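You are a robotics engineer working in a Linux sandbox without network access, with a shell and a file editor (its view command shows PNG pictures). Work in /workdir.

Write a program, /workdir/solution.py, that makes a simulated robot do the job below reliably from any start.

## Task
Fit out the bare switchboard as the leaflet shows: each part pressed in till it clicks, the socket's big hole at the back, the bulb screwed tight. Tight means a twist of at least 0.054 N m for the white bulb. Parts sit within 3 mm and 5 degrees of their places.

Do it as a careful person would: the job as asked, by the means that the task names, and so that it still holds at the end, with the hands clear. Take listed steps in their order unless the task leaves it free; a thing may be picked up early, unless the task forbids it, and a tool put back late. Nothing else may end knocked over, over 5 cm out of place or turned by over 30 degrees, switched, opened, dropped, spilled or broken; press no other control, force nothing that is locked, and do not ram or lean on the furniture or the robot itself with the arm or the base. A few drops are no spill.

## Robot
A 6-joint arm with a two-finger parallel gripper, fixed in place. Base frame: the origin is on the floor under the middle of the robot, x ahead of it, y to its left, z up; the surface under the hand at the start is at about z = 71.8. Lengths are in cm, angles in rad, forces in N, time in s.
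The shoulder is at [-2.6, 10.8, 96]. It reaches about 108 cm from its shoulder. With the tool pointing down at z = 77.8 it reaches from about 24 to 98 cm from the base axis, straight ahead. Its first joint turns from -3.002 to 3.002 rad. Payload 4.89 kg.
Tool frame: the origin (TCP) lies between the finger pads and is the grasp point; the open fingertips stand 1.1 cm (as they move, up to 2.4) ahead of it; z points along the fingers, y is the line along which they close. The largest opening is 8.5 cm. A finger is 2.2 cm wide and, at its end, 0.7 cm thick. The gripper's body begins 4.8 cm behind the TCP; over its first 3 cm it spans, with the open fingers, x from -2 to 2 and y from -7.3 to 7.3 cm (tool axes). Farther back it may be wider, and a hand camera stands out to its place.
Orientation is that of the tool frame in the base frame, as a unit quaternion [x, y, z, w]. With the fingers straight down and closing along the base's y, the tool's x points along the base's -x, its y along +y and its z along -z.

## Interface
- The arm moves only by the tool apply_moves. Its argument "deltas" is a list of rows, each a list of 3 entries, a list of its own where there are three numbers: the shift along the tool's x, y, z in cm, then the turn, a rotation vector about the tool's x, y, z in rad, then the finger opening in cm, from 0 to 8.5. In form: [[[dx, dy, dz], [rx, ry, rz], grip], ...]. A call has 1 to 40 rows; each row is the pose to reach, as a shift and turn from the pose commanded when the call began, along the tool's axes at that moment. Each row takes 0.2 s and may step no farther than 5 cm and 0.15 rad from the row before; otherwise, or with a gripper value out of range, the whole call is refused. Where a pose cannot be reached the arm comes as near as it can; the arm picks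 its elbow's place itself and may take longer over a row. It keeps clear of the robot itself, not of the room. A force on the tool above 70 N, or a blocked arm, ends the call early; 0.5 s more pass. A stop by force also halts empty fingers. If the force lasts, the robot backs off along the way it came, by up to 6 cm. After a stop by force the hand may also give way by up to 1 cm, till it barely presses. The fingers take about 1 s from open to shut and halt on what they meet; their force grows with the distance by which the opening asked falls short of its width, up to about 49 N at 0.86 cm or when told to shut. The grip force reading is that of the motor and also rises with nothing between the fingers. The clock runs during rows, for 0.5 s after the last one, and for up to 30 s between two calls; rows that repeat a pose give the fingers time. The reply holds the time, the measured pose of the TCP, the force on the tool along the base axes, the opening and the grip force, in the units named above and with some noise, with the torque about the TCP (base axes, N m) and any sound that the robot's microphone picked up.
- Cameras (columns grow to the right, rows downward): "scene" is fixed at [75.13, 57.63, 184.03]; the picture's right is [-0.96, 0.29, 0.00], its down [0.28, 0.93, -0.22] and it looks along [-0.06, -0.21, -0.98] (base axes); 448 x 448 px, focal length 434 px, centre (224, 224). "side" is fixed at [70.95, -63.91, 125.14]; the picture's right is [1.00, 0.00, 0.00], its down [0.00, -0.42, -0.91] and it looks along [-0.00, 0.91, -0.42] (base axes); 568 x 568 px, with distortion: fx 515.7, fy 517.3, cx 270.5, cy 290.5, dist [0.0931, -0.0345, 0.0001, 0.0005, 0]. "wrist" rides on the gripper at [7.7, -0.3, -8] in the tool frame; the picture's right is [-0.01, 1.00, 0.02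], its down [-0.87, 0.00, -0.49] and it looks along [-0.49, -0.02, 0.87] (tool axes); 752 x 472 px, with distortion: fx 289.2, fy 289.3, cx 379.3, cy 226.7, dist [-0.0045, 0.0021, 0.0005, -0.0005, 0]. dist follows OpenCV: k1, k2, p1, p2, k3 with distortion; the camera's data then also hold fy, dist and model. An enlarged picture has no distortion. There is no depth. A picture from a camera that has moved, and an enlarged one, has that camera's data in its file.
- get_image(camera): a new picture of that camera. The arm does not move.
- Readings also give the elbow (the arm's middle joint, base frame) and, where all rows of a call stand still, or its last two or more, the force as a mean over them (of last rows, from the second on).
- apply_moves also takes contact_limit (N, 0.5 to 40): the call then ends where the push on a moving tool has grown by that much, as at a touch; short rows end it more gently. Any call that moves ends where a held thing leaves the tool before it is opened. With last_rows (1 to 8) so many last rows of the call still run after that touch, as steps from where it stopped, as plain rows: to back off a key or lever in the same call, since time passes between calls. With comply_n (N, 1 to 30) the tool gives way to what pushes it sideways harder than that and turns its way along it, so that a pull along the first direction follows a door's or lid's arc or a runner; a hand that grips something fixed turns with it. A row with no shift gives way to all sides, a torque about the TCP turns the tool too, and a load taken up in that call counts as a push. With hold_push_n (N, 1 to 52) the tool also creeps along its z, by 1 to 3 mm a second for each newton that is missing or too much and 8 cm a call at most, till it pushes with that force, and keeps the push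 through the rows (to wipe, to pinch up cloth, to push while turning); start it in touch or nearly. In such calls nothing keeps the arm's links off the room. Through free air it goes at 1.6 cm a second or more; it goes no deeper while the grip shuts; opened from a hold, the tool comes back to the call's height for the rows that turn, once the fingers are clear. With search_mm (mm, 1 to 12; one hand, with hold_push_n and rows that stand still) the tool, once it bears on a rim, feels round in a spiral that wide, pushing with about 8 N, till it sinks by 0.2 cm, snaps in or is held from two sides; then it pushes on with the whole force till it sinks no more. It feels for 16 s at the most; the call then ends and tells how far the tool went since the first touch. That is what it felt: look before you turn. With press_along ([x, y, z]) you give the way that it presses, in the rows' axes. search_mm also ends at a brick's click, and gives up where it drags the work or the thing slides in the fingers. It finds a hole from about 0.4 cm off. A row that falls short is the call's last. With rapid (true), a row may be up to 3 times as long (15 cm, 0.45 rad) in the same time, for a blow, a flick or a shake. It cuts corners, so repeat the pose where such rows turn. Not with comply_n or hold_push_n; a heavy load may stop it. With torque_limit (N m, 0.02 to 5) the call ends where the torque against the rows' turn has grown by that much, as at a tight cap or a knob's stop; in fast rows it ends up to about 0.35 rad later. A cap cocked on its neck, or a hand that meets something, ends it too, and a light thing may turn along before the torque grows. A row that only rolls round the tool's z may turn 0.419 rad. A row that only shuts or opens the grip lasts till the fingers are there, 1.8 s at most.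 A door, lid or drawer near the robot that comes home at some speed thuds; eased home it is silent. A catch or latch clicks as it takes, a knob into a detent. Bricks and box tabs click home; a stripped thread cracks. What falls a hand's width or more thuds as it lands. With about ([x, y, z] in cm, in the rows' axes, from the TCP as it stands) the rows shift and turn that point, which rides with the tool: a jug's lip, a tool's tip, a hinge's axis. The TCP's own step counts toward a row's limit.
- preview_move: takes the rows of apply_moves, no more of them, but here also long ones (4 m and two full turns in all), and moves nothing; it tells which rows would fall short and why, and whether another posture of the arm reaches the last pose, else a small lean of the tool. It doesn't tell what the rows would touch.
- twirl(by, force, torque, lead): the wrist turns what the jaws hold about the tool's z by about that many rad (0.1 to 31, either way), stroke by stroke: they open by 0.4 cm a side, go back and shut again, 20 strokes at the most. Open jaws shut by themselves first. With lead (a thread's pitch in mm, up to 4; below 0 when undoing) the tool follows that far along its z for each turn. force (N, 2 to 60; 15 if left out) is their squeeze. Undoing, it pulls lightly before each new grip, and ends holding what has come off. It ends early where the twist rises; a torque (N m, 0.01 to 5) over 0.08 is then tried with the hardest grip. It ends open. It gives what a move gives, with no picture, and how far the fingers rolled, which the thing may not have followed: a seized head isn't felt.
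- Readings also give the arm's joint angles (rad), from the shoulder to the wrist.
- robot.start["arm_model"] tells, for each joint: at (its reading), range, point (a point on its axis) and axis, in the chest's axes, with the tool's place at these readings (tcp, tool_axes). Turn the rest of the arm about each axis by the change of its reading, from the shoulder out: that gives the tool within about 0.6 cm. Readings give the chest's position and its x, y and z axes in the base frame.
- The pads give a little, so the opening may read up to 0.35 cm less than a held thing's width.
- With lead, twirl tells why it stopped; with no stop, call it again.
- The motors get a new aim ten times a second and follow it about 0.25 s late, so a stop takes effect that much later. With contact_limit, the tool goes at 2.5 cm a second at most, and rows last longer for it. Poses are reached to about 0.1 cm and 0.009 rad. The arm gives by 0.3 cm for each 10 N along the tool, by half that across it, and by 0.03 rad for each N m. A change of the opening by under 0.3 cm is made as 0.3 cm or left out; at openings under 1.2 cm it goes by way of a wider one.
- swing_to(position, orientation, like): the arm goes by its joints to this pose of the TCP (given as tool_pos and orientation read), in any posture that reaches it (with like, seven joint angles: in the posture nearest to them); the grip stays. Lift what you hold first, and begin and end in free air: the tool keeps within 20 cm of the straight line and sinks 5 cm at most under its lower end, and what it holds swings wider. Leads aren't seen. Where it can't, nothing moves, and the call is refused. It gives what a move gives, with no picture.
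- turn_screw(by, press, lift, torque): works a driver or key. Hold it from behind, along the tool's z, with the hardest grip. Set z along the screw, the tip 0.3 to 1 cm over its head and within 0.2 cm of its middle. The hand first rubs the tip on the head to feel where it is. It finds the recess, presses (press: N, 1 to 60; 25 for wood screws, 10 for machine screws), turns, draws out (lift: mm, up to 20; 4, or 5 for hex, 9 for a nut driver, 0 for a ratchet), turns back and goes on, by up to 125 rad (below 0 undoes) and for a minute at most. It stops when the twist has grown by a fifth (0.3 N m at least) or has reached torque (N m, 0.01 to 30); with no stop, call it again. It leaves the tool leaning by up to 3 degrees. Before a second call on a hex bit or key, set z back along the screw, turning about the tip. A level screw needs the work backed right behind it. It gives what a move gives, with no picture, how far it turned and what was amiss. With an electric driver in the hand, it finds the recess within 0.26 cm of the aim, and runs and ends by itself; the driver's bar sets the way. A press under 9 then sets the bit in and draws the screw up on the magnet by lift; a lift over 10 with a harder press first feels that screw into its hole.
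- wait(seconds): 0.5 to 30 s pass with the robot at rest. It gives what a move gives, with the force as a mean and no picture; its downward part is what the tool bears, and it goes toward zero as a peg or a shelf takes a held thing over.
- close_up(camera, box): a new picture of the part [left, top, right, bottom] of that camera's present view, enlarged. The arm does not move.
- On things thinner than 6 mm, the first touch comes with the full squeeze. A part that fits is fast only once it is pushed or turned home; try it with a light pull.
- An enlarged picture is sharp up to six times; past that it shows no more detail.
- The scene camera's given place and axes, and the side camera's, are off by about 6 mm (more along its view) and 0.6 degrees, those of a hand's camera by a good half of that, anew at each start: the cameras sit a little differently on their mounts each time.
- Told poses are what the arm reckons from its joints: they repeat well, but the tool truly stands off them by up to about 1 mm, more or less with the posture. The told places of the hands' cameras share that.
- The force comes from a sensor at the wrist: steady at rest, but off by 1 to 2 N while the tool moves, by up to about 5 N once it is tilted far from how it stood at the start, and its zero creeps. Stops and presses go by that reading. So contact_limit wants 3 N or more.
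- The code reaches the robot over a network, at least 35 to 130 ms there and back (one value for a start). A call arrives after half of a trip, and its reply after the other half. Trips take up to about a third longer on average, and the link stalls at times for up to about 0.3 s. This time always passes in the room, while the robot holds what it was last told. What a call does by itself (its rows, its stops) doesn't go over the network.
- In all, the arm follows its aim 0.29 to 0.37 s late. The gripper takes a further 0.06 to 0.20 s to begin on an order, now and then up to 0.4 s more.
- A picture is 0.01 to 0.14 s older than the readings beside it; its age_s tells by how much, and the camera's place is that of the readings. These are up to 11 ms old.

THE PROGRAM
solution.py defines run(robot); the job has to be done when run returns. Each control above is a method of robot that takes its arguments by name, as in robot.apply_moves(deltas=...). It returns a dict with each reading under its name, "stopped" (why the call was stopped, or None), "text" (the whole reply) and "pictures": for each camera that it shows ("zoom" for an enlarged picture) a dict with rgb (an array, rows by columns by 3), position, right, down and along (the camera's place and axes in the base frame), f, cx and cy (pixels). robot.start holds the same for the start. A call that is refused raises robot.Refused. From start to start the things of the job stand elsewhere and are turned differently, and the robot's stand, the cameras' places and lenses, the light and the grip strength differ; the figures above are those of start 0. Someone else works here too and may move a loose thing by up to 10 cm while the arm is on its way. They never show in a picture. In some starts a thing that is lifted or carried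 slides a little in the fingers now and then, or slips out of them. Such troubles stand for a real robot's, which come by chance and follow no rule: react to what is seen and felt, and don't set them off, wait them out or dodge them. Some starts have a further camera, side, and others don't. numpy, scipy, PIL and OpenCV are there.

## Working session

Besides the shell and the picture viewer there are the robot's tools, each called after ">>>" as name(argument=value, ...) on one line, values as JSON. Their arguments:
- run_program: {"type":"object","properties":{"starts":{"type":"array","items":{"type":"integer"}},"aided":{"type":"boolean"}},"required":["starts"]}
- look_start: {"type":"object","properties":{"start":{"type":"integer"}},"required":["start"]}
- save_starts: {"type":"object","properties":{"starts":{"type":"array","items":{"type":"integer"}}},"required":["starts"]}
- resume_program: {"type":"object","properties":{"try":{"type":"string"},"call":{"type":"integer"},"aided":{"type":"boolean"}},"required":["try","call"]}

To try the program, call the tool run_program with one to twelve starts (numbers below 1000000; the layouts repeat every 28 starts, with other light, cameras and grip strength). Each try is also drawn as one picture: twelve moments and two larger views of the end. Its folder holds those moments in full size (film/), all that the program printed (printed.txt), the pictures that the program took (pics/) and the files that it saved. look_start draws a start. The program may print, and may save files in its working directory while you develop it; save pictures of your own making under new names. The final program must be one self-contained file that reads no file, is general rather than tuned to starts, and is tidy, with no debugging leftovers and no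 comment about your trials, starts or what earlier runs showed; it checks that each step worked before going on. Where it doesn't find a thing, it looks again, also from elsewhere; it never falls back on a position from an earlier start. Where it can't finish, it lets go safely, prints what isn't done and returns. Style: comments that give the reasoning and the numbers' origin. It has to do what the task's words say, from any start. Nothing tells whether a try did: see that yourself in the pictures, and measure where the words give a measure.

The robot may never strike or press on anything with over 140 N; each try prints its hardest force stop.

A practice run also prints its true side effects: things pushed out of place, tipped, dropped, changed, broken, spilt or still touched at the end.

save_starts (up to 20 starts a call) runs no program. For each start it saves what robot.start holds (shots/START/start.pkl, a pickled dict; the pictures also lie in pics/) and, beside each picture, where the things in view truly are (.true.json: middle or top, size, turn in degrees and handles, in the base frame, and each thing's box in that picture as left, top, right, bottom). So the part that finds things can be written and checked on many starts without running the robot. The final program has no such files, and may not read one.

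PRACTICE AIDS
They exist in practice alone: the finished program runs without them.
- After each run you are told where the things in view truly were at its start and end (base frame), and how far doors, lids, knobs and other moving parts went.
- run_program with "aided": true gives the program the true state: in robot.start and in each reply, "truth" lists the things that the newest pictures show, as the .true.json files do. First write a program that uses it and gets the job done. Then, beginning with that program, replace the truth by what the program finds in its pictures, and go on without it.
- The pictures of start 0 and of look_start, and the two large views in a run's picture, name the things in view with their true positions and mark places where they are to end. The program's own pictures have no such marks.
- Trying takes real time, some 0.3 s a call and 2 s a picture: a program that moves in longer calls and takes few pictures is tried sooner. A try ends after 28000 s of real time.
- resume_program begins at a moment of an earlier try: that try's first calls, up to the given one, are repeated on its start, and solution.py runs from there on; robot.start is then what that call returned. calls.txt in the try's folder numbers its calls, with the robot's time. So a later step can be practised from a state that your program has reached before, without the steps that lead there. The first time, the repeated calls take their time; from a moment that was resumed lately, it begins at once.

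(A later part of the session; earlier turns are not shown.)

```bash
cd /workdir && sed -n 1480,1880p solution.py
```

```text
            if sweep < 3:
                print(f"Looking for the {name}.")
                self.locate_board()
                if sweep:
                    self.locate_tray()
                    self.loose = []
                self.search((last_seen, self.tray[:3, 3], self.board[:3, 3])[sweep],
                            lambda: candidates(self.loose), name)
        raise Lost(f"the {name} is nowhere to be seen")


# ------------------------------------------------------------------ choosing grasps


Grasp = collections.namedtuple("Grasp", "pose width cost")  # the tool's pose in the part's frame
Target = collections.namedtuple("Target", "pose cost slack")  # a pose for the part; how far short of it will do
Plan = collections.namedtuple("Plan", "cost frame grasp opening target")  # frame: the part's pose that the grasp is for


@functools.lru_cache(None)
def grasps(name, scale):
    """All ways to grip a part: each pair of faces, pitched about the closing axis, at many places on the pads.
    A grasp costs less the more of the faces it covers, and the farther the part may slide without leaving the pads."""
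    kind, shape, found = KINDS[name], part_shape(name, scale), []
    # The bulb is taken by its cap only where its glass is hemmed in. The adaptor's second grip lies 1 cm
    # off the middle of its pins, so that a push cants them.
    rank_cost = {"bulb": 2, "adaptor": 1.2}.get(name, 0.15)
    for rank, (axis, width, middle, size) in enumerate(kind["grips"]):
        width, y = width * scale, Y if axis is None else axis
        up = X if y is Z else Z
        square = np.column_stack([np.cross(up, y), y, -up])
        face = grid(np.linspace(-0.5, 0.5, 21), [0], np.linspace(-0.5, 0.5, 21)) * [size[0], 0, size[1]] * scale
        hand = np.vstack(hand_points(round(width + 0.2, 1)))
        hand = hand[norm(hand, axis=1) < 8]
        for pitch, aside, depth in grid(np.radians(range(-180, 180, 6)), (0, 0.4, -0.4, 0.7, -0.7),
                                        (-0.3, 0, 0.2, 0.3, 0.4, 0.6, 0.8, 1.1)):
            pads = face @ turn(Y * pitch) + [aside, 0, -depth]  # the faces, from the middle of the fingertips
            inside = np.minimum(PAD_WIDTH / 2 - abs(pads[:, 0]), -pads[:, 2])
            if inside.max() < 0.45:
                continue
            held = face[inside > 0]
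            cost = (1 - min(1, norm(np.ptp(held, axis=0) * [0.4, 0, 1]) / 1.4) + 0.6 * abs(held[:, 0].mean())
                    + 3 * (PAD_WIDTH / 2 - inside.max()) + 0.3 * abs(aside) + rank_cost * rank)
            for flip in (0,) if axis is None else (0, np.pi):
                T = (pose(square @ turn(Z * flip) @ turn(Y * pitch), middle * scale)
                     @ pose(place=(-aside, 0, depth - tip_reach(width))))
                if shape.distance(apply(T, hand)).min() > 0.03:
                    found.append(Grasp(T, width, cost))
    return found


@functools.lru_cache(None)
def flanks(name):
    """The part's axes that point up when it lies still on a side: the middle of its bulk is then over a face."""
    shape = part_shape(name, 1.0)
    hulls = [ConvexHull(corners) for corners in shape.solids]
    middle = np.average([(hull.min_bound + hull.max_bound) / 2 for hull in hulls], 0, [hull.volume for hull in hulls])
    planes = np.unique(ConvexHull(shape.corners).equations.round(4), axis=0)
    depths = -planes @ np.r_[middle, 1]
    ups = []
    for i in np.argsort(depths):
        down = planes[i, :3]
        feet = middle + depths[i] * down + np.outer((-0.06, 0.06), unit(Z - down[2] * down))
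        if abs(down[2]) < 0.6 and (feet @ planes[:, :3].T + planes[:, 3]).max() < 0.002:
            ways = [-down] if KINDS[name]["folds"] else [side * norm(down[:2]) * X - down[2] * Z for side in (1, -1)]
            ups += [way for way in ways if all(way @ up < 0.8 for up in ups)]
    return ups


def frames(part):
    """The part's pose; for a round part, that turned about its axis in steps from where its y is level."""
    if part.kind["folds"]:
        return [part.pose]
    z = part.pose[:3, 2]
    y = unit(np.cross(z, Z if abs(z[2]) < 0.99 else X))
    R = np.column_stack([np.cross(y, z), y, z])
    return [pose(R @ turn(Z * spin), part.pose[:3, 3]) for spin in np.radians(range(0, 360, 15))]


def lean(T):
    """How far a tool pose is from pointing straight down."""
    return np.arccos(np.clip(-T[..., 2, 2], -1, 1))


class Planner:
    """Weighs grasps and targets against the arm's reach and the things in the way. margin is the room
    that the hand has to spare as it grips; closing, if given, is the way along which the fingers are to close."""

    MOST_LEAN = 1.4

    def __init__(self, arm, ground, margin=0.0, closing=None):
        self.arm, self.ground, self.margin, self.closing = arm, ground, margin, closing

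    def strain(self, T):
        """The cost of a posture; infinite unless the arm can also come down to it from 4 cm above."""
        arm = self.arm
        if not (arm.reaches(T) and arm.reaches(shifted(T, 4 * Z), 0.2)) or self.ground.arm_gap(arm.links(T)) < 0:
            return np.inf
        q = arm.joints(T)
        return 0.08 * q[6] ** 2 + 8 * max(0, abs(q[6]) - 2.75) + 2 * max(0, 0.5 - q[3])

    def pick(self, T, width):
        """(cost, opening) for gripping with the tool at T: the wider the fingers can open, the better."""
        if self.ground.hand_gap(T, width) >= self.margin:
            for cost, more in ((0, 1.6), (0.25, 1.0), (1.0, 0.5)):
                if all(self.ground.hand_gap(T, width + share * more) >= self.margin for share in (1, 0.5)):
                    return cost + self.strain(T), width + max(0.4, 0.75 * more)
        return np.inf, None

    def place(self, hold, width, targets, lean_cost, worst=np.inf):
        """The (cost, target) that suits best for a part gripped with the tool at hold in its frame."""
        best = worst, None
        tools = np.reshape([target.pose for target in targets], (-1, 4, 4)) @ hold
        least = np.where(lean(tools) < self.MOST_LEAN,
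                         [target.cost for target in targets] + lean_cost * lean(tools), np.inf)
        for i in np.argsort(least):
            if least[i] >= best[0]:
                break
            short = -min(self.ground.hand_gap(tools[i], width + more) for more in (0, 0.7))
            if short <= targets[i].slack:
                cost = least[i] + self.strain(tools[i]) + (0.5 + 0.5 * short if short > 0 else 0)
                best = min(best, (cost, targets[i]), key=lambda item: item[0])
        return best if best[1] else (np.inf, None)

    def plans(self, part, poses, targets, lean_cost, worst, within=0.0):
        """For each of these poses of the part, the best Plan to bring it to one of the targets; but only those
        within so much of the cheapest. The likeliest grasps are weighed first, so that most need not be."""
        if not (poses and targets):
            return []
        options, best, placings = grasps(part.name, part.scale), {}, {}
        fingers = np.array([grasp.pose[:3, 2] for grasp in options])
        leans = np.arccos(np.clip(-np.array(poses)[:, 2, :3] @ fingers.T, -1, 1))
        first = np.where(leans < self.MOST_LEAN, [grasp.cost for grasp in options] + leans * (0.5 + leans), np.inf)
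        if self.closing is not None:
            closings = np.array(poses)[:, :3, :3] @ np.array([grasp.pose[:3, 1] for grasp in options]).T
            first[abs(self.closing @ closings) < 0.7] = np.inf
        leans = np.arccos(np.clip(-fingers @ np.array([target.pose[2, :3] for target in targets]).T, -1, 1))
        then = np.where(leans < self.MOST_LEAN, [target.cost for target in targets] + lean_cost * leans, np.inf).min(1)
        pairs = np.argwhere(first + then < worst)
        for k, i in pairs[np.argsort((first + then)[tuple(pairs.T)])]:
            grasp, bound = options[i], min(worst, best[k].cost if k in best else worst) - first[k, i] - 0.05
            if then[i] < bound:
                cost, opening = self.pick(poses[k] @ grasp.pose, grasp.width)
                if cost + then[i] < bound and i not in placings:
                    then[i], placings[i] = self.place(grasp.pose, grasp.width, targets, lean_cost, worst - first[k, i])
                if cost + then[i] < bound:
                    best[k] = Plan(first[k, i] + cost + then[i], poses[k], grasp, opening, placings[i])
                    worst = min(worst, best[k].cost + within)
        return sorted((plan for plan in best.values() if plan.cost <= worst), key=lambda plan: plan.cost)

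    def plan(self, part, targets, lean_cost, worst=12.0):
        """The best Plan to bring a part from where it is to one of the targets, or None."""
        return next(iter(self.plans(part, frames(part), targets, lean_cost, worst)), None)


# ------------------------------------------------------------------ the job


class Job(Bench):
    """The handling of the parts."""

    # Push fits take 5 to 45 N. The push is raised only till the click, and each step relieves the sideways load.
    PUSHES = (20, 28, 32, 36, 40, 45, 52)
    TWIST = 0.075  # N m: well over the 0.054 asked for, and under the 0.08 from which twirl grips its hardest
    HEAVY = 2.7  # N: no part weighs over 1.5, while raising the tray's edge takes 4
    THREAD = 0.4  # how far over its seat the bulb meets the thread
    SEAT_LEAN, REST_LEAN = 3.5, 1.0  # cost for each rad that the tool leans when it fits a part, or sets it down

    def __init__(self, robot):
        super().__init__(robot)
        self.last_seen = None  # where the part that is to be fitted next was last
        self.fast = False  # whether that part was heard to click in or, if it is the bulb, felt to be tight
        self.doubts = set()  # the STEPS whose parts look seated without that proof
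        self.slid = np.zeros(3)  # how far the robot itself has moved the board

    # ---- where parts go

    def seats(self, part):
        """The Targets at which the part looks the same in its seat. Pushed 6 mm in, it stays there by itself."""
        turns = part.kind["folds"] or 24
        home = self.board @ pose(place=np.multiply(STEPS[len(self.fitted)][1], self.scale))
        slack = 0 if part.name == "bulb" else part.kind["depth"] * self.scale - 0.6
        return [Target(home @ pose(turn(Z * 2 * np.pi * i / turns)), 0, slack) for i in range(turns)]

    def nearest_seat(self, part):
        seat = min((target.pose for target in self.seats(part)), key=lambda T: norm(T[:3, 0] - part.pose[:3, 0]))
        if part.kind["folds"] == 0:
            return pose(turn_onto(part.pose[:3, 2], Z) @ part.pose[:3, :3], seat[:3, 3])
        return seat

    def free_spots(self, part, ground):
        """(place, cost) of the freest spots on the tray. A hand that leans far has more room beside an edge,
        so two of those follow at a higher cost, unless the part can roll."""
        spots = apply(self.tray, grid(np.arange(-14, 14.1, 1), np.arange(-9.8, 10, 0.7), [TRAY_TOP]) * self.scale)
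        gaps = ground.gaps(spots[:, None, None] + [circle(radius, 0) for radius in np.arange(0, 6.1, 0.5)],
                           ground.exact)
        free, flat = (np.cumprod(good.all(2), 1).sum(1) * 0.5 - 0.5 for good in (gaps > -0.1, abs(gaps) < 0.1))
        too_far = np.maximum(0, norm((spots - self.arm.base)[:, :2], axis=1) - 72)  # for the hand to lean every way
        worth = free + 0.7 * np.minimum(flat, 4) - 0.1 * too_far
        at_edge = worth + 8 * gaps[:, 8].clip(0).mean(1)
        chosen = []
        for order, count, extra in ((worth, 5, 0), (at_edge, 2 * bool(part.kind["folds"]), 0.3)):
            group = []
            for i in np.argsort(-order):
                if (flat[i] >= 2 and free[i] > 0.8 * part.shape.radius
                        and all(norm(spots[i] - spot) > 4.5 for spot, _ in group)):
                    group.append((spots[i], extra + 0.2 * (worth.max() - worth[i])))
            chosen += group[:count]
        return chosen

    def rests(self, part, ground, ups, slack=0.15):
        """Targets on the tray with one of these axes up. A lying part had best have its foot away from the robot."""
        targets = []
        for (spot, cost), up, yaw in itertools.product(self.free_spots(part, ground), ups,
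                                                       np.radians(range(0, 360, 15))):
            R = self.tray[:3, :3] @ turn(Z * yaw) @ turn_onto(up, Z)
            T = pose(R, spot - np.r_[(R @ part.shape.middle)[:2], (part.shape.corners @ R[2]).min()])
            corners = apply(T, part.shape.corners)
            feet = corners[corners[:, 2] < spot[2] + 0.05]
            if ground.gaps(feet[:, None] + circle(0.4, 0, n=4), ground.exact).max() < 0.2:
                targets.append(Target(T, 0.8 + cost + (0 if up is Z else 5 + 2 * R[:, 2] @ -self.inward(spot)), slack))
        return targets

    # ---- gripping and letting go

    def holding(self):
        return self.arm.width > 0.6 and self.arm.state["grasp_force"] > 4

    def require_hold(self):
        if not self.holding():
            raise Trouble(f"the {self.held.name} has slipped out of the fingers")

    def last_look(self, part, view, rise=0.02):
        """The part as the hand sees it from just above; someone may have moved it while the arm was on its way."""
        others = obstacles(other for other in self.loose if other is not part) + [(self.assembly, self.board)]
        seen = part.refit([view], (0.3, 0.15, 0.1), others, slack=(0.01, 0.01, 0.03, 0.15, 0.15, rise))
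        if seen.score < 0.35:
            raise Trouble(f"the {part.name} is no longer where it was")
        return seen

    def take_hold(self, part, plan):
        arm, grasp, part.pose = self.arm, plan.grasp, plan.frame
        arm.opening = WIDE_OPEN
        self.travel(shifted(part.pose @ grasp.pose, 4 * Z))
        seen = self.last_look(part, self.zoom(part.middle, 4.5))
        T = seen.pose @ grasp.pose
        arm.opening = plan.opening
        arm.follow([shifted(T, 4 * Z)] * 3)
        if arm.move(T, 0.5, contact_limit=5) and arm.pose[2, 3] - T[2, 3] > 0.3:
            self.felt += [apply(arm.pose, (0, side * (plan.opening / 2 + PAD_THICKNESS), tip_reach(plan.opening)))
                          for side in (1, -1)]
            raise Trouble(f"the hand met something over the {part.name}")
        # Parts are carried with a light grip of about 16 N: one that slips then merely drops, whereas the hardest
        # grip shoots it out like a pip. The round glass sinks deeper into the pads, and gets about 25 N.
        for squeeze in (0.55,) if part.name == "bulb" else (0.25, 0.55):
            arm.jaws(grasp.width - squeeze)
            if arm.state["grasp_force"] > 11:
                break
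        if not self.holding() or abs(arm.width - grasp.width) > 0.45:
            arm.jaws(plan.opening)
            raise Trouble(f"the fingers did not close on the {part.name} as they should")
        self.held = seen.at(shifted(inverse(grasp.pose), (inverse(arm.pose) @ T)[:3, 3] * [1, 0, 1]))
        self.fast, self.felt = False, []
        self.loose.remove(part)
        self.picked.append(part.middle)

    def tighten(self):
        """Grip hardest, so that the part doesn't slide under a push. Only the bulb is spared that."""
        self.arm.jaws(self.arm.opening if self.held.name == "bulb" else 0)

    def pick(self, part, plan):
        self.take_hold(part, plan)
        arm, start = self.arm, self.arm.aim
        arm.rise(1.6, 0.5)
        if self.laden(start):
            arm.move(start, 0.3)
            return self.pry()
        arm.rise(2.4, 1.0)
        self.require_hold()

    def laden(self, tared):
        """Whether more than a part hangs on the hand. The sensor errs along the way that the tool's z has swung
        since the pose at which it was tared, so only the force across that way counts."""
        swing = self.arm.aim[:3, 2] - tared[:3, 2]
        up = Z if norm(swing) < 0.1 else unit(Z - unit(swing) * unit(swing)[2])
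        if self.arm.force @ up < 1 - self.HEAVY:
            self.arm.stay(3)  # in motion, the reading is off by 1 to 2 N
        return self.arm.force @ up < -self.HEAVY

    def pry(self):
        """Lever a part out that is wedged in the tray. Tipped over its edge toward the tray's middle,
        it presses the tray on the table instead of lifting it."""
        arm, start, ground = self.arm, self.arm.aim, self.ground()
        part = self.held.at(start @ self.held.pose)
        inward = unit((self.tray[:3, 3] - part.middle) * [1, 1, 0])
        if abs(start[:3, 1] @ inward) < 0.6:  # about the closing axis, it might merely turn between the pads
            plan = Planner(arm, ground, closing=inward).plan(part, self.seats(part), self.SEAT_LEAN)
            if plan:
                return self.pick(self.let_go(), plan)
        ways = [unit(side * axis * [1, 1, 0]) for axis in part.pose[:3, :3].T for side in (1, -1) if abs(axis[2]) < 0.7]
        way = max(ways, key=lambda way: way @ inward)
        corners, hand = apply(part.pose, part.shape.corners), np.vstack(hand_points(round(arm.width, 1)))
        gaps = ground.gaps(corners, ground.exact)
        pivot = max(corners[gaps < max(0, gaps.min()) + 0.35], key=lambda corner: corner @ way)
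        # A pin 1 cm long is out after about 0.9 rad. Aiming 4 mm low, the arm bears down with about 8 N meanwhile.
        arc = [shifted(turned(start, np.cross(Z, way) * angle, pivot), -Z * min(0.4, 2 * angle))
               for angle in np.linspace(0, 1, 44)]
        clear = itertools.takewhile(
            lambda T: arm.passes(T) and ground.gaps(apply(T, hand), ground.tight).min() > -0.5, arc)
        self.tighten()
        arm.follow(list(clear), contact_limit=25)
        self.require_hold()
        tipped = arm.aim
        arm.rise(1.5, 0.5)
        if self.laden(start):
            arm.move(tipped, 0.3)
            arm.move(start, 0.2, contact_limit=20)  # let go under strain, it would spring away
            self.let_go()
            raise Trouble(f"the {part.name} is stuck")
        arm.rise(5, 1.0)
        self.locate_tray()
        self.require_hold()

    def measure_held(self):
        """See how the part sits in the fingers. It can slide along the pads and turn about the closing axis."""
        self.require_hold()
        held = self.held
        view = self.eyes.zoom(apply(self.arm.pose, held.middle), held.shape.radius + 0.8)
        tool = self.eyes.tool(view)

        def fit(guess, slack):
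            T = fit_pose(held.shape, tool @ guess, [view], (0.4, 0.25, 0.15, 0.08, 0.05),
                         slack=slack, axes=tool[:3, :3])
            part = held.at(inverse(tool) @ T)
            # Of fits that the edges bear out equally, the one that asks for the least sliding is the likeliest.
            part.score = (edge_share(held.shape, T, [view], 0.05, least=1.5 * held.shape.radius)
                          - 0.1 * norm(part.middle - held.middle)
                          - 0.3 * norm(turn_vector(part.pose @ inverse(held.pose))))
            return part

        # One view hardly tells pitch and distance, so these are kept as they were unless the part has plainly slid.
        best = fit(held.pose, (0.01, 0.01, 0.02, 0.08, 0.1, 0.06))
        if best.score < 0.6 or norm((best.middle - held.middle)[::2]) > 0.13:
            down = -unit(tool[2, :3] * [1, 0, 1])
            slid = ranked([fit(shifted(held.pose, far * down), (0.01, 0.01, 0.02, 0.15, 0.1, 0.15))
                           for far in np.arange(0.2, 2.6, 0.25)]
                          + [fit(shifted(turned(held.pose, Y * pitch, 1.6 * Z), (x, 0, z)),
                                 (0.01, 0.05, 0.02, 0.4, 0.1, 0.4))
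                             for x, z, pitch in grid((-0.6, 0, 0.6), (-0.6, 0, 0.6), (-0.3, 0, 0.3))])[0]
            best = slid if slid.score > best.score + (0.1 if best.score < 0.6 else -0.02) else best
        if best.score < 0.5:  # held by its very edge, it can hang askew in any way
            askew = fit(best.pose, (0.2, 0.2, 0.2, 1, 1, 1))
            best = askew if askew.score > best.score + 0.15 else best
        if best.score > 0.3:
            self.held = best

    def let_go(self):
        """Open just enough, and rise. The part is noted as lying where the hand left it."""
        arm, part = self.arm, self.held.at(self.arm.pose @ self.held.pose)
        arm.ease()
        arm.jaws(arm.width + 0.7)
        self.held, self.last_seen = None, part.middle
        self.loose.append(part)
        arm.rise(2, 0.7)
        arm.rise(3)
        return part

    def set_down(self):
        """Put the held part on the tray, upright if this grip allows, so that it can be gripped anew."""
        self.measure_held()
        ground, hold = self.ground(), inverse(self.held.pose)
        for ups, slack in (([Z] * (self.held.name != "bulb") + flanks(self.held.name), 0.15), ([-hold[:3, 2]], 2.0)):
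            targets = self.rests(self.held, ground, ups, slack)
            _, target = Planner(self.arm, ground).place(hold, self.arm.width, targets, self.REST_LEAN)
            if target:
                break
        else:
            raise Trouble(f"there is no way to set the {self.held.name} down")
        self.travel(shifted(target.pose @ hold, 4 * Z))
        self.measure_held()
        self.arm.move(shifted(target.pose @ inverse(self.held.pose), 0.6 * Z), 0.5, contact_limit=5)
        if not self.arm.state["stopped"]:
            self.arm.move(shifted(self.arm.aim, -1.4 * Z), 0.12, contact_limit=3.5)
        self.let_go()

    # ---- fitting

    def push_home(self, height):
        """Push ever harder till the click. height() tells how far the part still stands over its seat."""
        clicks = self.arm.clicks
        for force in self.PUSHES:
            self.arm.push(force, relieve=True)
            if self.arm.clicks > clicks or self.held and height() < -0.15:  # home, or sliding in the fingers
                break
        self.arm.ease()

    def insert(self):
        """Bring the held part into its seat, and press it home if the fingers have room to follow it."""
        arm, name, depth = self.arm, self.held.name, self.held.kind["depth"] * self.scale
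        self.measure_held()
        hold = inverse(self.held.pose)
```

```bash
cd /workdir && sed -n 1880,2265p solution.py
```

```text
        hold = inverse(self.held.pose)
        for berth in (0.75, 0.45):  # the part never sits in the fingers quite as planned
            ground = self.ground(berth=berth)
            _, target = Planner(arm, ground).place(hold, arm.width, self.seats(self.held), self.SEAT_LEAN)
            if target:
                break
        else:
            return self.set_down()
        seat = inverse(self.board) @ target.pose
        self.travel(shifted(target.pose @ hold, 4 * Z))

        def aim():
            """Part and board are measured from one posture, so the errors of the arm and the mount cancel."""
            self.measure_held()
            self.require_board()
            return self.board @ seat @ inverse(self.held.pose)

        def height():
            return arm.pose[2, 3] - home[2, 3]

        rim = depth - 0.6 * (name == "bulb")  # the top-heavy bulb stands only once its cap is 6 mm in
        for spiral in (3, 4, 6):  # mm
            home = aim()
            if arm.move(shifted(home, (depth + 0.3) * Z), 0.5, contact_limit=5):
                raise Trouble(f"the {name} met something on its way to the seat")
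            self.tighten()
            arm.tare()
            arm.move(shifted(home, (arm.aim - arm.pose)[:3, 3] * [0.5, 0.5, 0]), 0.2, contact_limit=5)
            self.require_hold()
            # On the rim it hardly yields to a push; where it only binds in the hole, it sinks on with each newton.
            # The two must be told apart, since a search from within the hole drags the board along.
            touch = height()
            entered = min(rim, max(depth - 0.3, touch - 0.12))
            if height() > entered:
                arm.push(9)
            if entered < height() < touch - 0.03:
                arm.push(15)
            if height() > entered:
                arm.push(10, search_mm=spiral)
                entered = min(rim, max(depth - 0.3, touch - 0.2))
            self.require_hold()
            if height() < entered:
                break
            arm.ease()
            arm.rise(1.5, 0.7)
            arm.stay()
        else:
            raise Trouble(f"the {name} does not enter its seat")
        short = -ground.hand_gap(home, arm.width)
        if name == "bulb":
            if height() > self.THREAD + 0.25:
                arm.push(6)
        elif short < 0.1:
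            self.push_home(height)
        else:
            arm.push(12)
        return self.let_go()

    def push_by_grip(self, part):
        """Grip a part that stands in its seat anew, so high up that the fingers can follow it, and push it home.
        As it clicks in, the wound-up arm shoots after it: a grip cushions that blow, while fingertips do not."""
        planner, seat = Planner(self.arm, self.ground(part), margin=0.12), self.nearest_seat(part)
        plans = [plan for frame in frames(part.at(seat))
                 for plan in planner.plans(part, [frame], [Target(frame, 0, 0)], self.SEAT_LEAN, 8)]
        if not plans:
            return part
        plan = min(plans, key=lambda plan: plan.cost)
        self.take_hold(part, plan._replace(frame=shifted(plan.frame, Z * (part.pose - seat)[2, 3])))
        self.tighten()
        self.push_home(lambda: (self.arm.pose @ self.held.pose - seat)[2, 3])
        return self.let_go()

    def over_seat(self, part, seat, z, opening, axis=None, leans=(0,), sweep=(0,)):
        """Go over a part that stands in its seat. Returns the tool pose with the fingertips at z of the seated part."""
        planner = Planner(self.arm, self.ground(part))
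        yaws = np.radians(range(0, 360, 15)) if axis is None else heading(axis) + np.array([-0.5, 0.5]) * np.pi
        tools = [seat @ pose(turn(Z * yaw) @ DOWN @ turn(Y * angle), z * Z) @ pose(place=-tip_reach(opening) * Z)
                 for yaw in yaws for angle in leans]

        def cost(T):
            blocked = sum(planner.ground.hand_gap(T @ pose(turn(Z * roll)), opening) < -0.2 for roll in sweep)
            return planner.strain(T) + 3 * lean(T) + 10 * blocked

        T = min(tools, key=cost)
        if cost(T) >= 10 * (len(sweep) // 2 + 1):
            raise Trouble(f"the hand can't get at the {part.name} in its seat")
        on_board = inverse(self.board) @ T
        self.arm.opening = opening
        self.travel(shifted(T, 4 * Z))
        self.arm.stay()
        self.last_look(part, self.require_board(), rise=0.3)
        return self.board @ on_board

    def press(self, part, seat):
        """Press a part that stands in its seat home with the fingertips."""
        arm, (axis, opening, z) = self.arm, part.kind["press"]
        home = self.over_seat(part, seat, z * self.scale, opening * self.scale, axis, leans=(0, 0.15, -0.15))
        arm.move(shifted(home, 2 * Z), 0.5, contact_limit=5)
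        arm.move(home, 0.25, contact_limit=5)
        self.push_home(lambda: arm.pose[2, 3] - home[2, 3])
        if opening:  # the push folds the pads inward by 2 mm each; pinching a rocker, they would pull the part out
            arm.jaws(arm.opening + 1)
        arm.rise(1, 0.5)
        arm.rise(3)
        arm.jaws(5)

    def press_popped(self):
        """Press each fitted part in again that was heard to come out of its catch. The topmost one takes any
        under it along, and the one that is being fitted gets pressed anyway."""
        count, covered = len(self.fitted), [GOES_ON.get(part.name) for part in self.fitted] + ["bulb"]
        steps = [i for i, (name, _) in enumerate(STEPS[:count + 1]) if name not in covered]
        for _ in range(3):
            if self.arm.pops:
                place, clicks = self.arm.pops[0], self.arm.clicks
                step = min(reversed(steps), key=lambda i: round(norm((self.on_board(STEPS[i][1]) - place)[:2]), 1))
                if step < count:
                    part = self.fitted[step].at(self.board @ self.fitted[step].pose)
                    self.press(part, part.pose)
                    self.doubts = self.doubts - {step} if self.arm.clicks > clicks else self.doubts | {step}
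                self.arm.pops = [other for other in self.arm.pops if other is not place]

    def screw(self, part):
        """Screw in the bulb that stands in its holder. True once it stays put against the twist asked for."""
        arm, (_, width, middle, _) = self.arm, part.kind["grips"][0]
        opening = width * self.scale + 1.8
        z = (middle[2] - 1.1) * self.scale
        home = self.over_seat(part, self.nearest_seat(part), z, opening, sweep=np.arange(-2, 2.1, 0.5))
        if arm.move(shifted(home, self.THREAD * Z), 0.5, contact_limit=5):
            raise Trouble("the hand met something over the bulb")
        tight = False
        for _ in range(6):
            reply = arm.call("twirl", by=10, force=20, torque=self.TWIST, lead=2.5)
            tight = "torque asked" in (reply["stopped"] or "") and reply["fingers rolled"] < 0.15
            if tight:
                break
        arm.jaws(opening)
        arm.rise(5.5, 1.0)
        return tight

    def seated(self, part):
        """Whether two fresh views show the part in its seat, to within 2 mm and 3 degrees. A part that is fast
        can't be short of its seat, so there the views, which may err by 3 mm in height, get twice the leeway."""
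        seat = inverse(self.board) @ self.nearest_seat(part)
        self.arm.opening = WIDE_OPEN
        views = [self.look(part.middle, 7, side) for side in (0.35, -0.35)]
        if not self.check_board(*views):
            self.locate_board()
            views = [self.look(apply(self.board @ seat, part.shape.middle), 7, side) for side in (0.35, -0.35)]
        others = [(self.assembly, self.board)]
        guesses = [part.at(shifted(self.board @ seat, up * Z)) for up in (0, 0.4, 0.8)]
        seen = ranked([guess.refit(views, (0.3, 0.15, 0.1), others, slack=(0.01, 0.01, 0.05, 1, 1, 1))
                       for guess in guesses])[0]
        off = inverse(self.board @ seat) @ seen.pose
        part.pose = seen.pose
        misfit = max(norm(apply(off, part.shape.middle) - part.shape.middle) / 0.22, tilt(off) / 0.05)
        return seen.score > 0.3 and misfit < (2 if self.fast else 1)

    # ---- moving the board

    def slide_board(self, way):
        """Slide the board by the wall between two empty front holes, or else by a part fitted there."""
        arm, planner = self.arm, Planner(self.arm, self.ground())
        if len(self.fitted) < 6:
            width, wall = 3.46 * self.scale, np.multiply((-2.35, -4, -1.1), self.scale)  # left of the regulator's hole
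            tools = [self.board @ pose(turn(Z * yaw) @ DOWN @ turn(Y * angle), wall) @ pose(place=-tip_reach(width) * Z)
                     for yaw in (np.pi / 2, -np.pi / 2) for angle in (0, 0.2, -0.2, 0.4, -0.4)]
            handles = [(2 * lean(T), T, width) for T in tools]
        else:
            part = self.fitted[5:7][-1]
            tools = [(self.board @ part.pose @ grasp.pose, grasp)
                     for grasp in grasps(part.name, self.scale) if lean(grasp.pose) < 0.7]
            handles = [(2 * lean(T) + grasp.cost, T, grasp.width)
                       for T, grasp in tools if planner.ground.hand_gap(T, grasp.width + 0.8) > 0.1]
        cost, T, width = min(((cost + planner.strain(T) + planner.strain(shifted(T, way)), T, width)
                              for cost, T, width in handles),
                             key=lambda item: item[0], default=(np.inf, None, 0))
        if cost == np.inf:
            raise NoWay("the switchboard can't be gripped")
        handle = inverse(self.board) @ T
        arm.opening = width + 0.8
        self.travel(shifted(T, 4 * Z))
        self.require_board()
        if arm.move(self.board @ handle, 0.5, contact_limit=5):
            raise Trouble("the hand met something over the switchboard")
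        arm.jaws(0)
        start = arm.pose[:3, 3]
        arm.move(shifted(arm.aim, way), 0.4, contact_limit=25)
        arm.follow([shifted(arm.aim, (arm.pose - arm.aim)[:3, 3])] * 2)  # let the arm unwind before the fingers open
        moved = (arm.pose[:3, 3] - start) * [1, 1, 0]
        self.board, self.slid = shifted(self.board, moved), self.slid + moved
        arm.jaws(width + 0.8)
        arm.rise(5, 1.0)
        self.locate_board()

    def bring_within_reach(self):
        """The bulb can only be screwed from straight above. If a seat is too far for that, draw the board nearer
        by the shortest way that brushes nothing."""
        tops = self.on_board([(x, y, 12.5 if name == "bulb" else 8) for name, (x, y, _) in STEPS[len(self.fitted):]])

        def within(way, bend):
            return all(self.arm.reaches(pose(DOWN, top + way), bend) for top in tops)

        if within(0, 0.29):
            return
        ground, ways = self.ground(with_board=False), []
        rim = self.on_board([point for point, _, _ in along_outline(oblong(26.6, 16.6, 0.2 - BOARD_HEIGHT), 0.5)])
        for angle in np.radians(range(-50, 51, 10)):
            direction = turn(Z * angle) @ self.inward(self.board[:3, 3])
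            way = next((direction * far for far in np.arange(1, 22, 0.5) if within(direction * far, 0.38)), None)
            if way is not None:
                brushed = sum((ground.gaps(rim + way * share, ground.tight) < 0).sum() for share in (0.33, 0.67, 1))
                ways.append((norm(way) + 0.3 * brushed, way))
        if not ways:
            raise Trouble("the switchboard is out of reach")
        self.slide_board(min(ways, key=lambda item: item[0])[1])

    # ---- the steps

    def make_room(self, part):
        """No grasp is free: set the nearest neighbour aside that can be gripped. False if there is none."""
        for other in sorted(self.loose, key=lambda other: norm(other.middle - part.middle))[1:4]:
            ground = self.ground(other)
            targets = [target for target in self.rests(other, ground, [Z] + flanks(other.name))
                       if norm(target.pose[:3, 3] - part.middle) > 9]
            plan = Planner(self.arm, ground).plan(other, targets, self.REST_LEAN)
            if plan and norm(other.middle - part.middle) < 9:
                self.pick(other, plan)
                self.clutter.append(other.middle)  # so that it isn't put back there
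                self.set_down()
                self.last_seen = part.middle
                return True
        return False

    def choose(self, part, margin=0.0):
        """(Plan, whether it leads straight to the seat). A part that lies awkwardly is first stood up on the tray."""
        ground = self.ground(part)
        planner = Planner(self.arm, ground, margin)
        # The bulb's cap finds the wide bore at any lean of the tool, and the bulb doesn't stand safely by itself.
        direct = planner.plan(part, self.seats(part), self.REST_LEAN if part.name == "bulb" else self.SEAT_LEAN)
        if direct and (tilt(part.pose) < 0.6 or part.name == "bulb"):
            return direct, True
        if part.name == "bulb" or tilt(part.pose) < 0.3:
            goals, ups = self.seats(part), flanks(part.name) if part.name == "bulb" else [Z]
        else:
            goals, ups = self.rests(part, ground, [Z]), flanks(part.name)
            detour = planner.plan(part, goals, self.REST_LEAN, direct.cost if direct else 7.5)
            if detour or direct:
                return detour or direct, not detour
        # It can't be brought to any of these goals from where it is: put it first in a place and way from which it can.
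        between = [target.pose for target in self.rests(part, ground, ups)]
        onward = Planner(self.arm, ground, margin=0.12).plans(part, between, goals, self.REST_LEAN, 8, within=1.2)
        return planner.plan(part, [Target(plan.frame, plan.cost, 0.15) for plan in onward], self.REST_LEAN, 18), False

    def drive_home(self, part, clicks):
        """Screw or press a part in, unless it has clicked since the count of clicks given. Returns the part."""
        arm = self.arm
        if part.name == "bulb":
            self.fast = self.screw(part)
            return part
        if arm.clicks == clicks and not self.fast and part.name not in SHORT_CATCH:
            part = self.push_by_grip(part)
        if arm.clicks == clicks:
            self.press(part, self.nearest_seat(part))
        self.fast = (self.fast or arm.clicks > clicks) and not arm.pops
        return part

    def make_fast(self, part, clicks):
        """Finish and check a part that stands in its seat; clicks is their count from before it was put there.
        One that looks seated but gave no proof of being fast is tried a second time."""
        step = len(self.fitted)
        if not (self.fast and self.seated(part)):  # a mishap may have cut short no more than the check
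            part = self.drive_home(part, clicks)
            if not self.seated(part):
                raise Trouble(f"the {part.name} is not home yet")
        if self.fast:
            self.doubts.discard(step)
        elif step not in self.doubts:
            self.doubts.add(step)
            raise Trouble(f"the {part.name} may not be fast yet")
        self.loose.remove(part)
        self.fitted.append(part.at(inverse(self.board) @ self.nearest_seat(part)))

    def advance(self, name):
        """Take the next part one move nearer to being fitted. True once it is."""
        clicks = self.arm.clicks
        if self.held:
            part = self.insert() if self.held.name == name else self.set_down()
        else:
            self.press_popped()
            self.bring_within_reach()
            clicks = self.arm.clicks
            self.arm.opening = WIDE_OPEN
            part = self.find(name, self.last_seen)
            self.last_seen, off = part.middle, inverse(self.nearest_seat(part)) @ part.pose
            if (norm(off[:2, 3]) > 0.4 or off[2, 3] > part.kind["depth"] * self.scale - 0.15
                    or norm(turn_vector(off)) > 0.2):  # it does not stand in its seat yet
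                plan, direct = self.choose(part)
                if plan is None and (self.clutter or self.felt):  # both are guesses, and the hand feels its way
                    self.clutter, self.felt = [], []
                    plan, direct = self.choose(part)
                if plan is None and self.make_room(part):
                    return False
                for margin in (-0.2, -0.4):  # hemmed in by fitted parts: the fingertips go as deep as these let them
                    if plan is None:
                        plan, direct = self.choose(part, margin)
                if plan is None:
                    raise Trouble(f"there is no way to grip the {name}")
                self.pick(part, plan)
                part = self.insert() if direct else self.set_down()
        if part:
            self.make_fast(part, clicks)
        return part is not None

    def recover(self, keep):
        """Get clear after a mishap and take stock. A part still in the fingers is kept there or set down."""
        arm = self.arm
        arm.stay()
        if self.held and not self.holding():
            self.held, self.last_seen = None, arm.pose[:3, 3]
        if abs(arm.force[2]) > 8:
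            arm.ease()
        arm.rise(max(0.5, self.table + 16 - arm.pose[2, 3]), 1.5)
        self.locate_board()
        if self.held and not keep:
            self.set_down()

    def fit_next(self):
        name, troubles = self.wanted()[0], 0
        self.last_seen, self.fast = self.tray[:3, 3], False
        mishap = False
        for _ in range(14):
            try:
                if mishap:
                    self.recover(keep=troubles % 3 > 0)
                mishap = False
                if self.advance(name):
                    return
            except Lost:
                raise
            except (Trouble, self.arm.robot.Refused) as trouble:
                print(f"Trying again: {trouble}.")
                mishap, troubles = True, troubles + 1
        raise Trouble(f"the {name} could not be fitted")

    def put_board_back(self):
        """Slide the board back to where it stood, or as nearly as the arm reaches."""
        for share in (1, 1, 0.85, 0.7, 0.55):
            try:
                if norm(self.slid) > 2.5:
                    with contextlib.suppress(NoWay):
                        self.slide_board(-share * self.slid)
            except Trouble as trouble:
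                print(f"Trying again: {trouble}.")
                self.recover(keep=False)

    def leave(self):
        """End with empty fingers, drawn back from the work."""
        if self.held:
            self.recover(keep=False)
        self.put_board_back()
        self.press_popped()
        self.arm.rise(max(0.5, self.table + 25 - self.arm.pose[2, 3]))
        if self.fitted:
            self.go_to_any([self.post(self.bearing(self.arm.pose[:3, 3]))])

    def undone(self):
        return ([f"the {name} is not fitted" for name in self.wanted()]
                + [f"the {STEPS[i][0]} may not be fast" for i in sorted(self.doubts) if i < len(self.fitted)]
                + ["a part has come out of its catch"] * bool(self.arm.pops))


def run(robot):
    job = Job(robot)
    try:
        job.look_round()
        job.survey()
        while job.wanted():
            job.fit_next()
    except (Trouble, robot.Refused) as trouble:
        print(f"Giving up: {trouble}.")
    try:
        job.leave()
    except (Trouble, robot.Refused) as trouble:
        print(f"Could not tidy up: {trouble}.")
    undone = "; ".join(job.undone())
    print(f"Not done: {undone}." if undone else "Each part has clicked in, and the bulb is tight.")
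```

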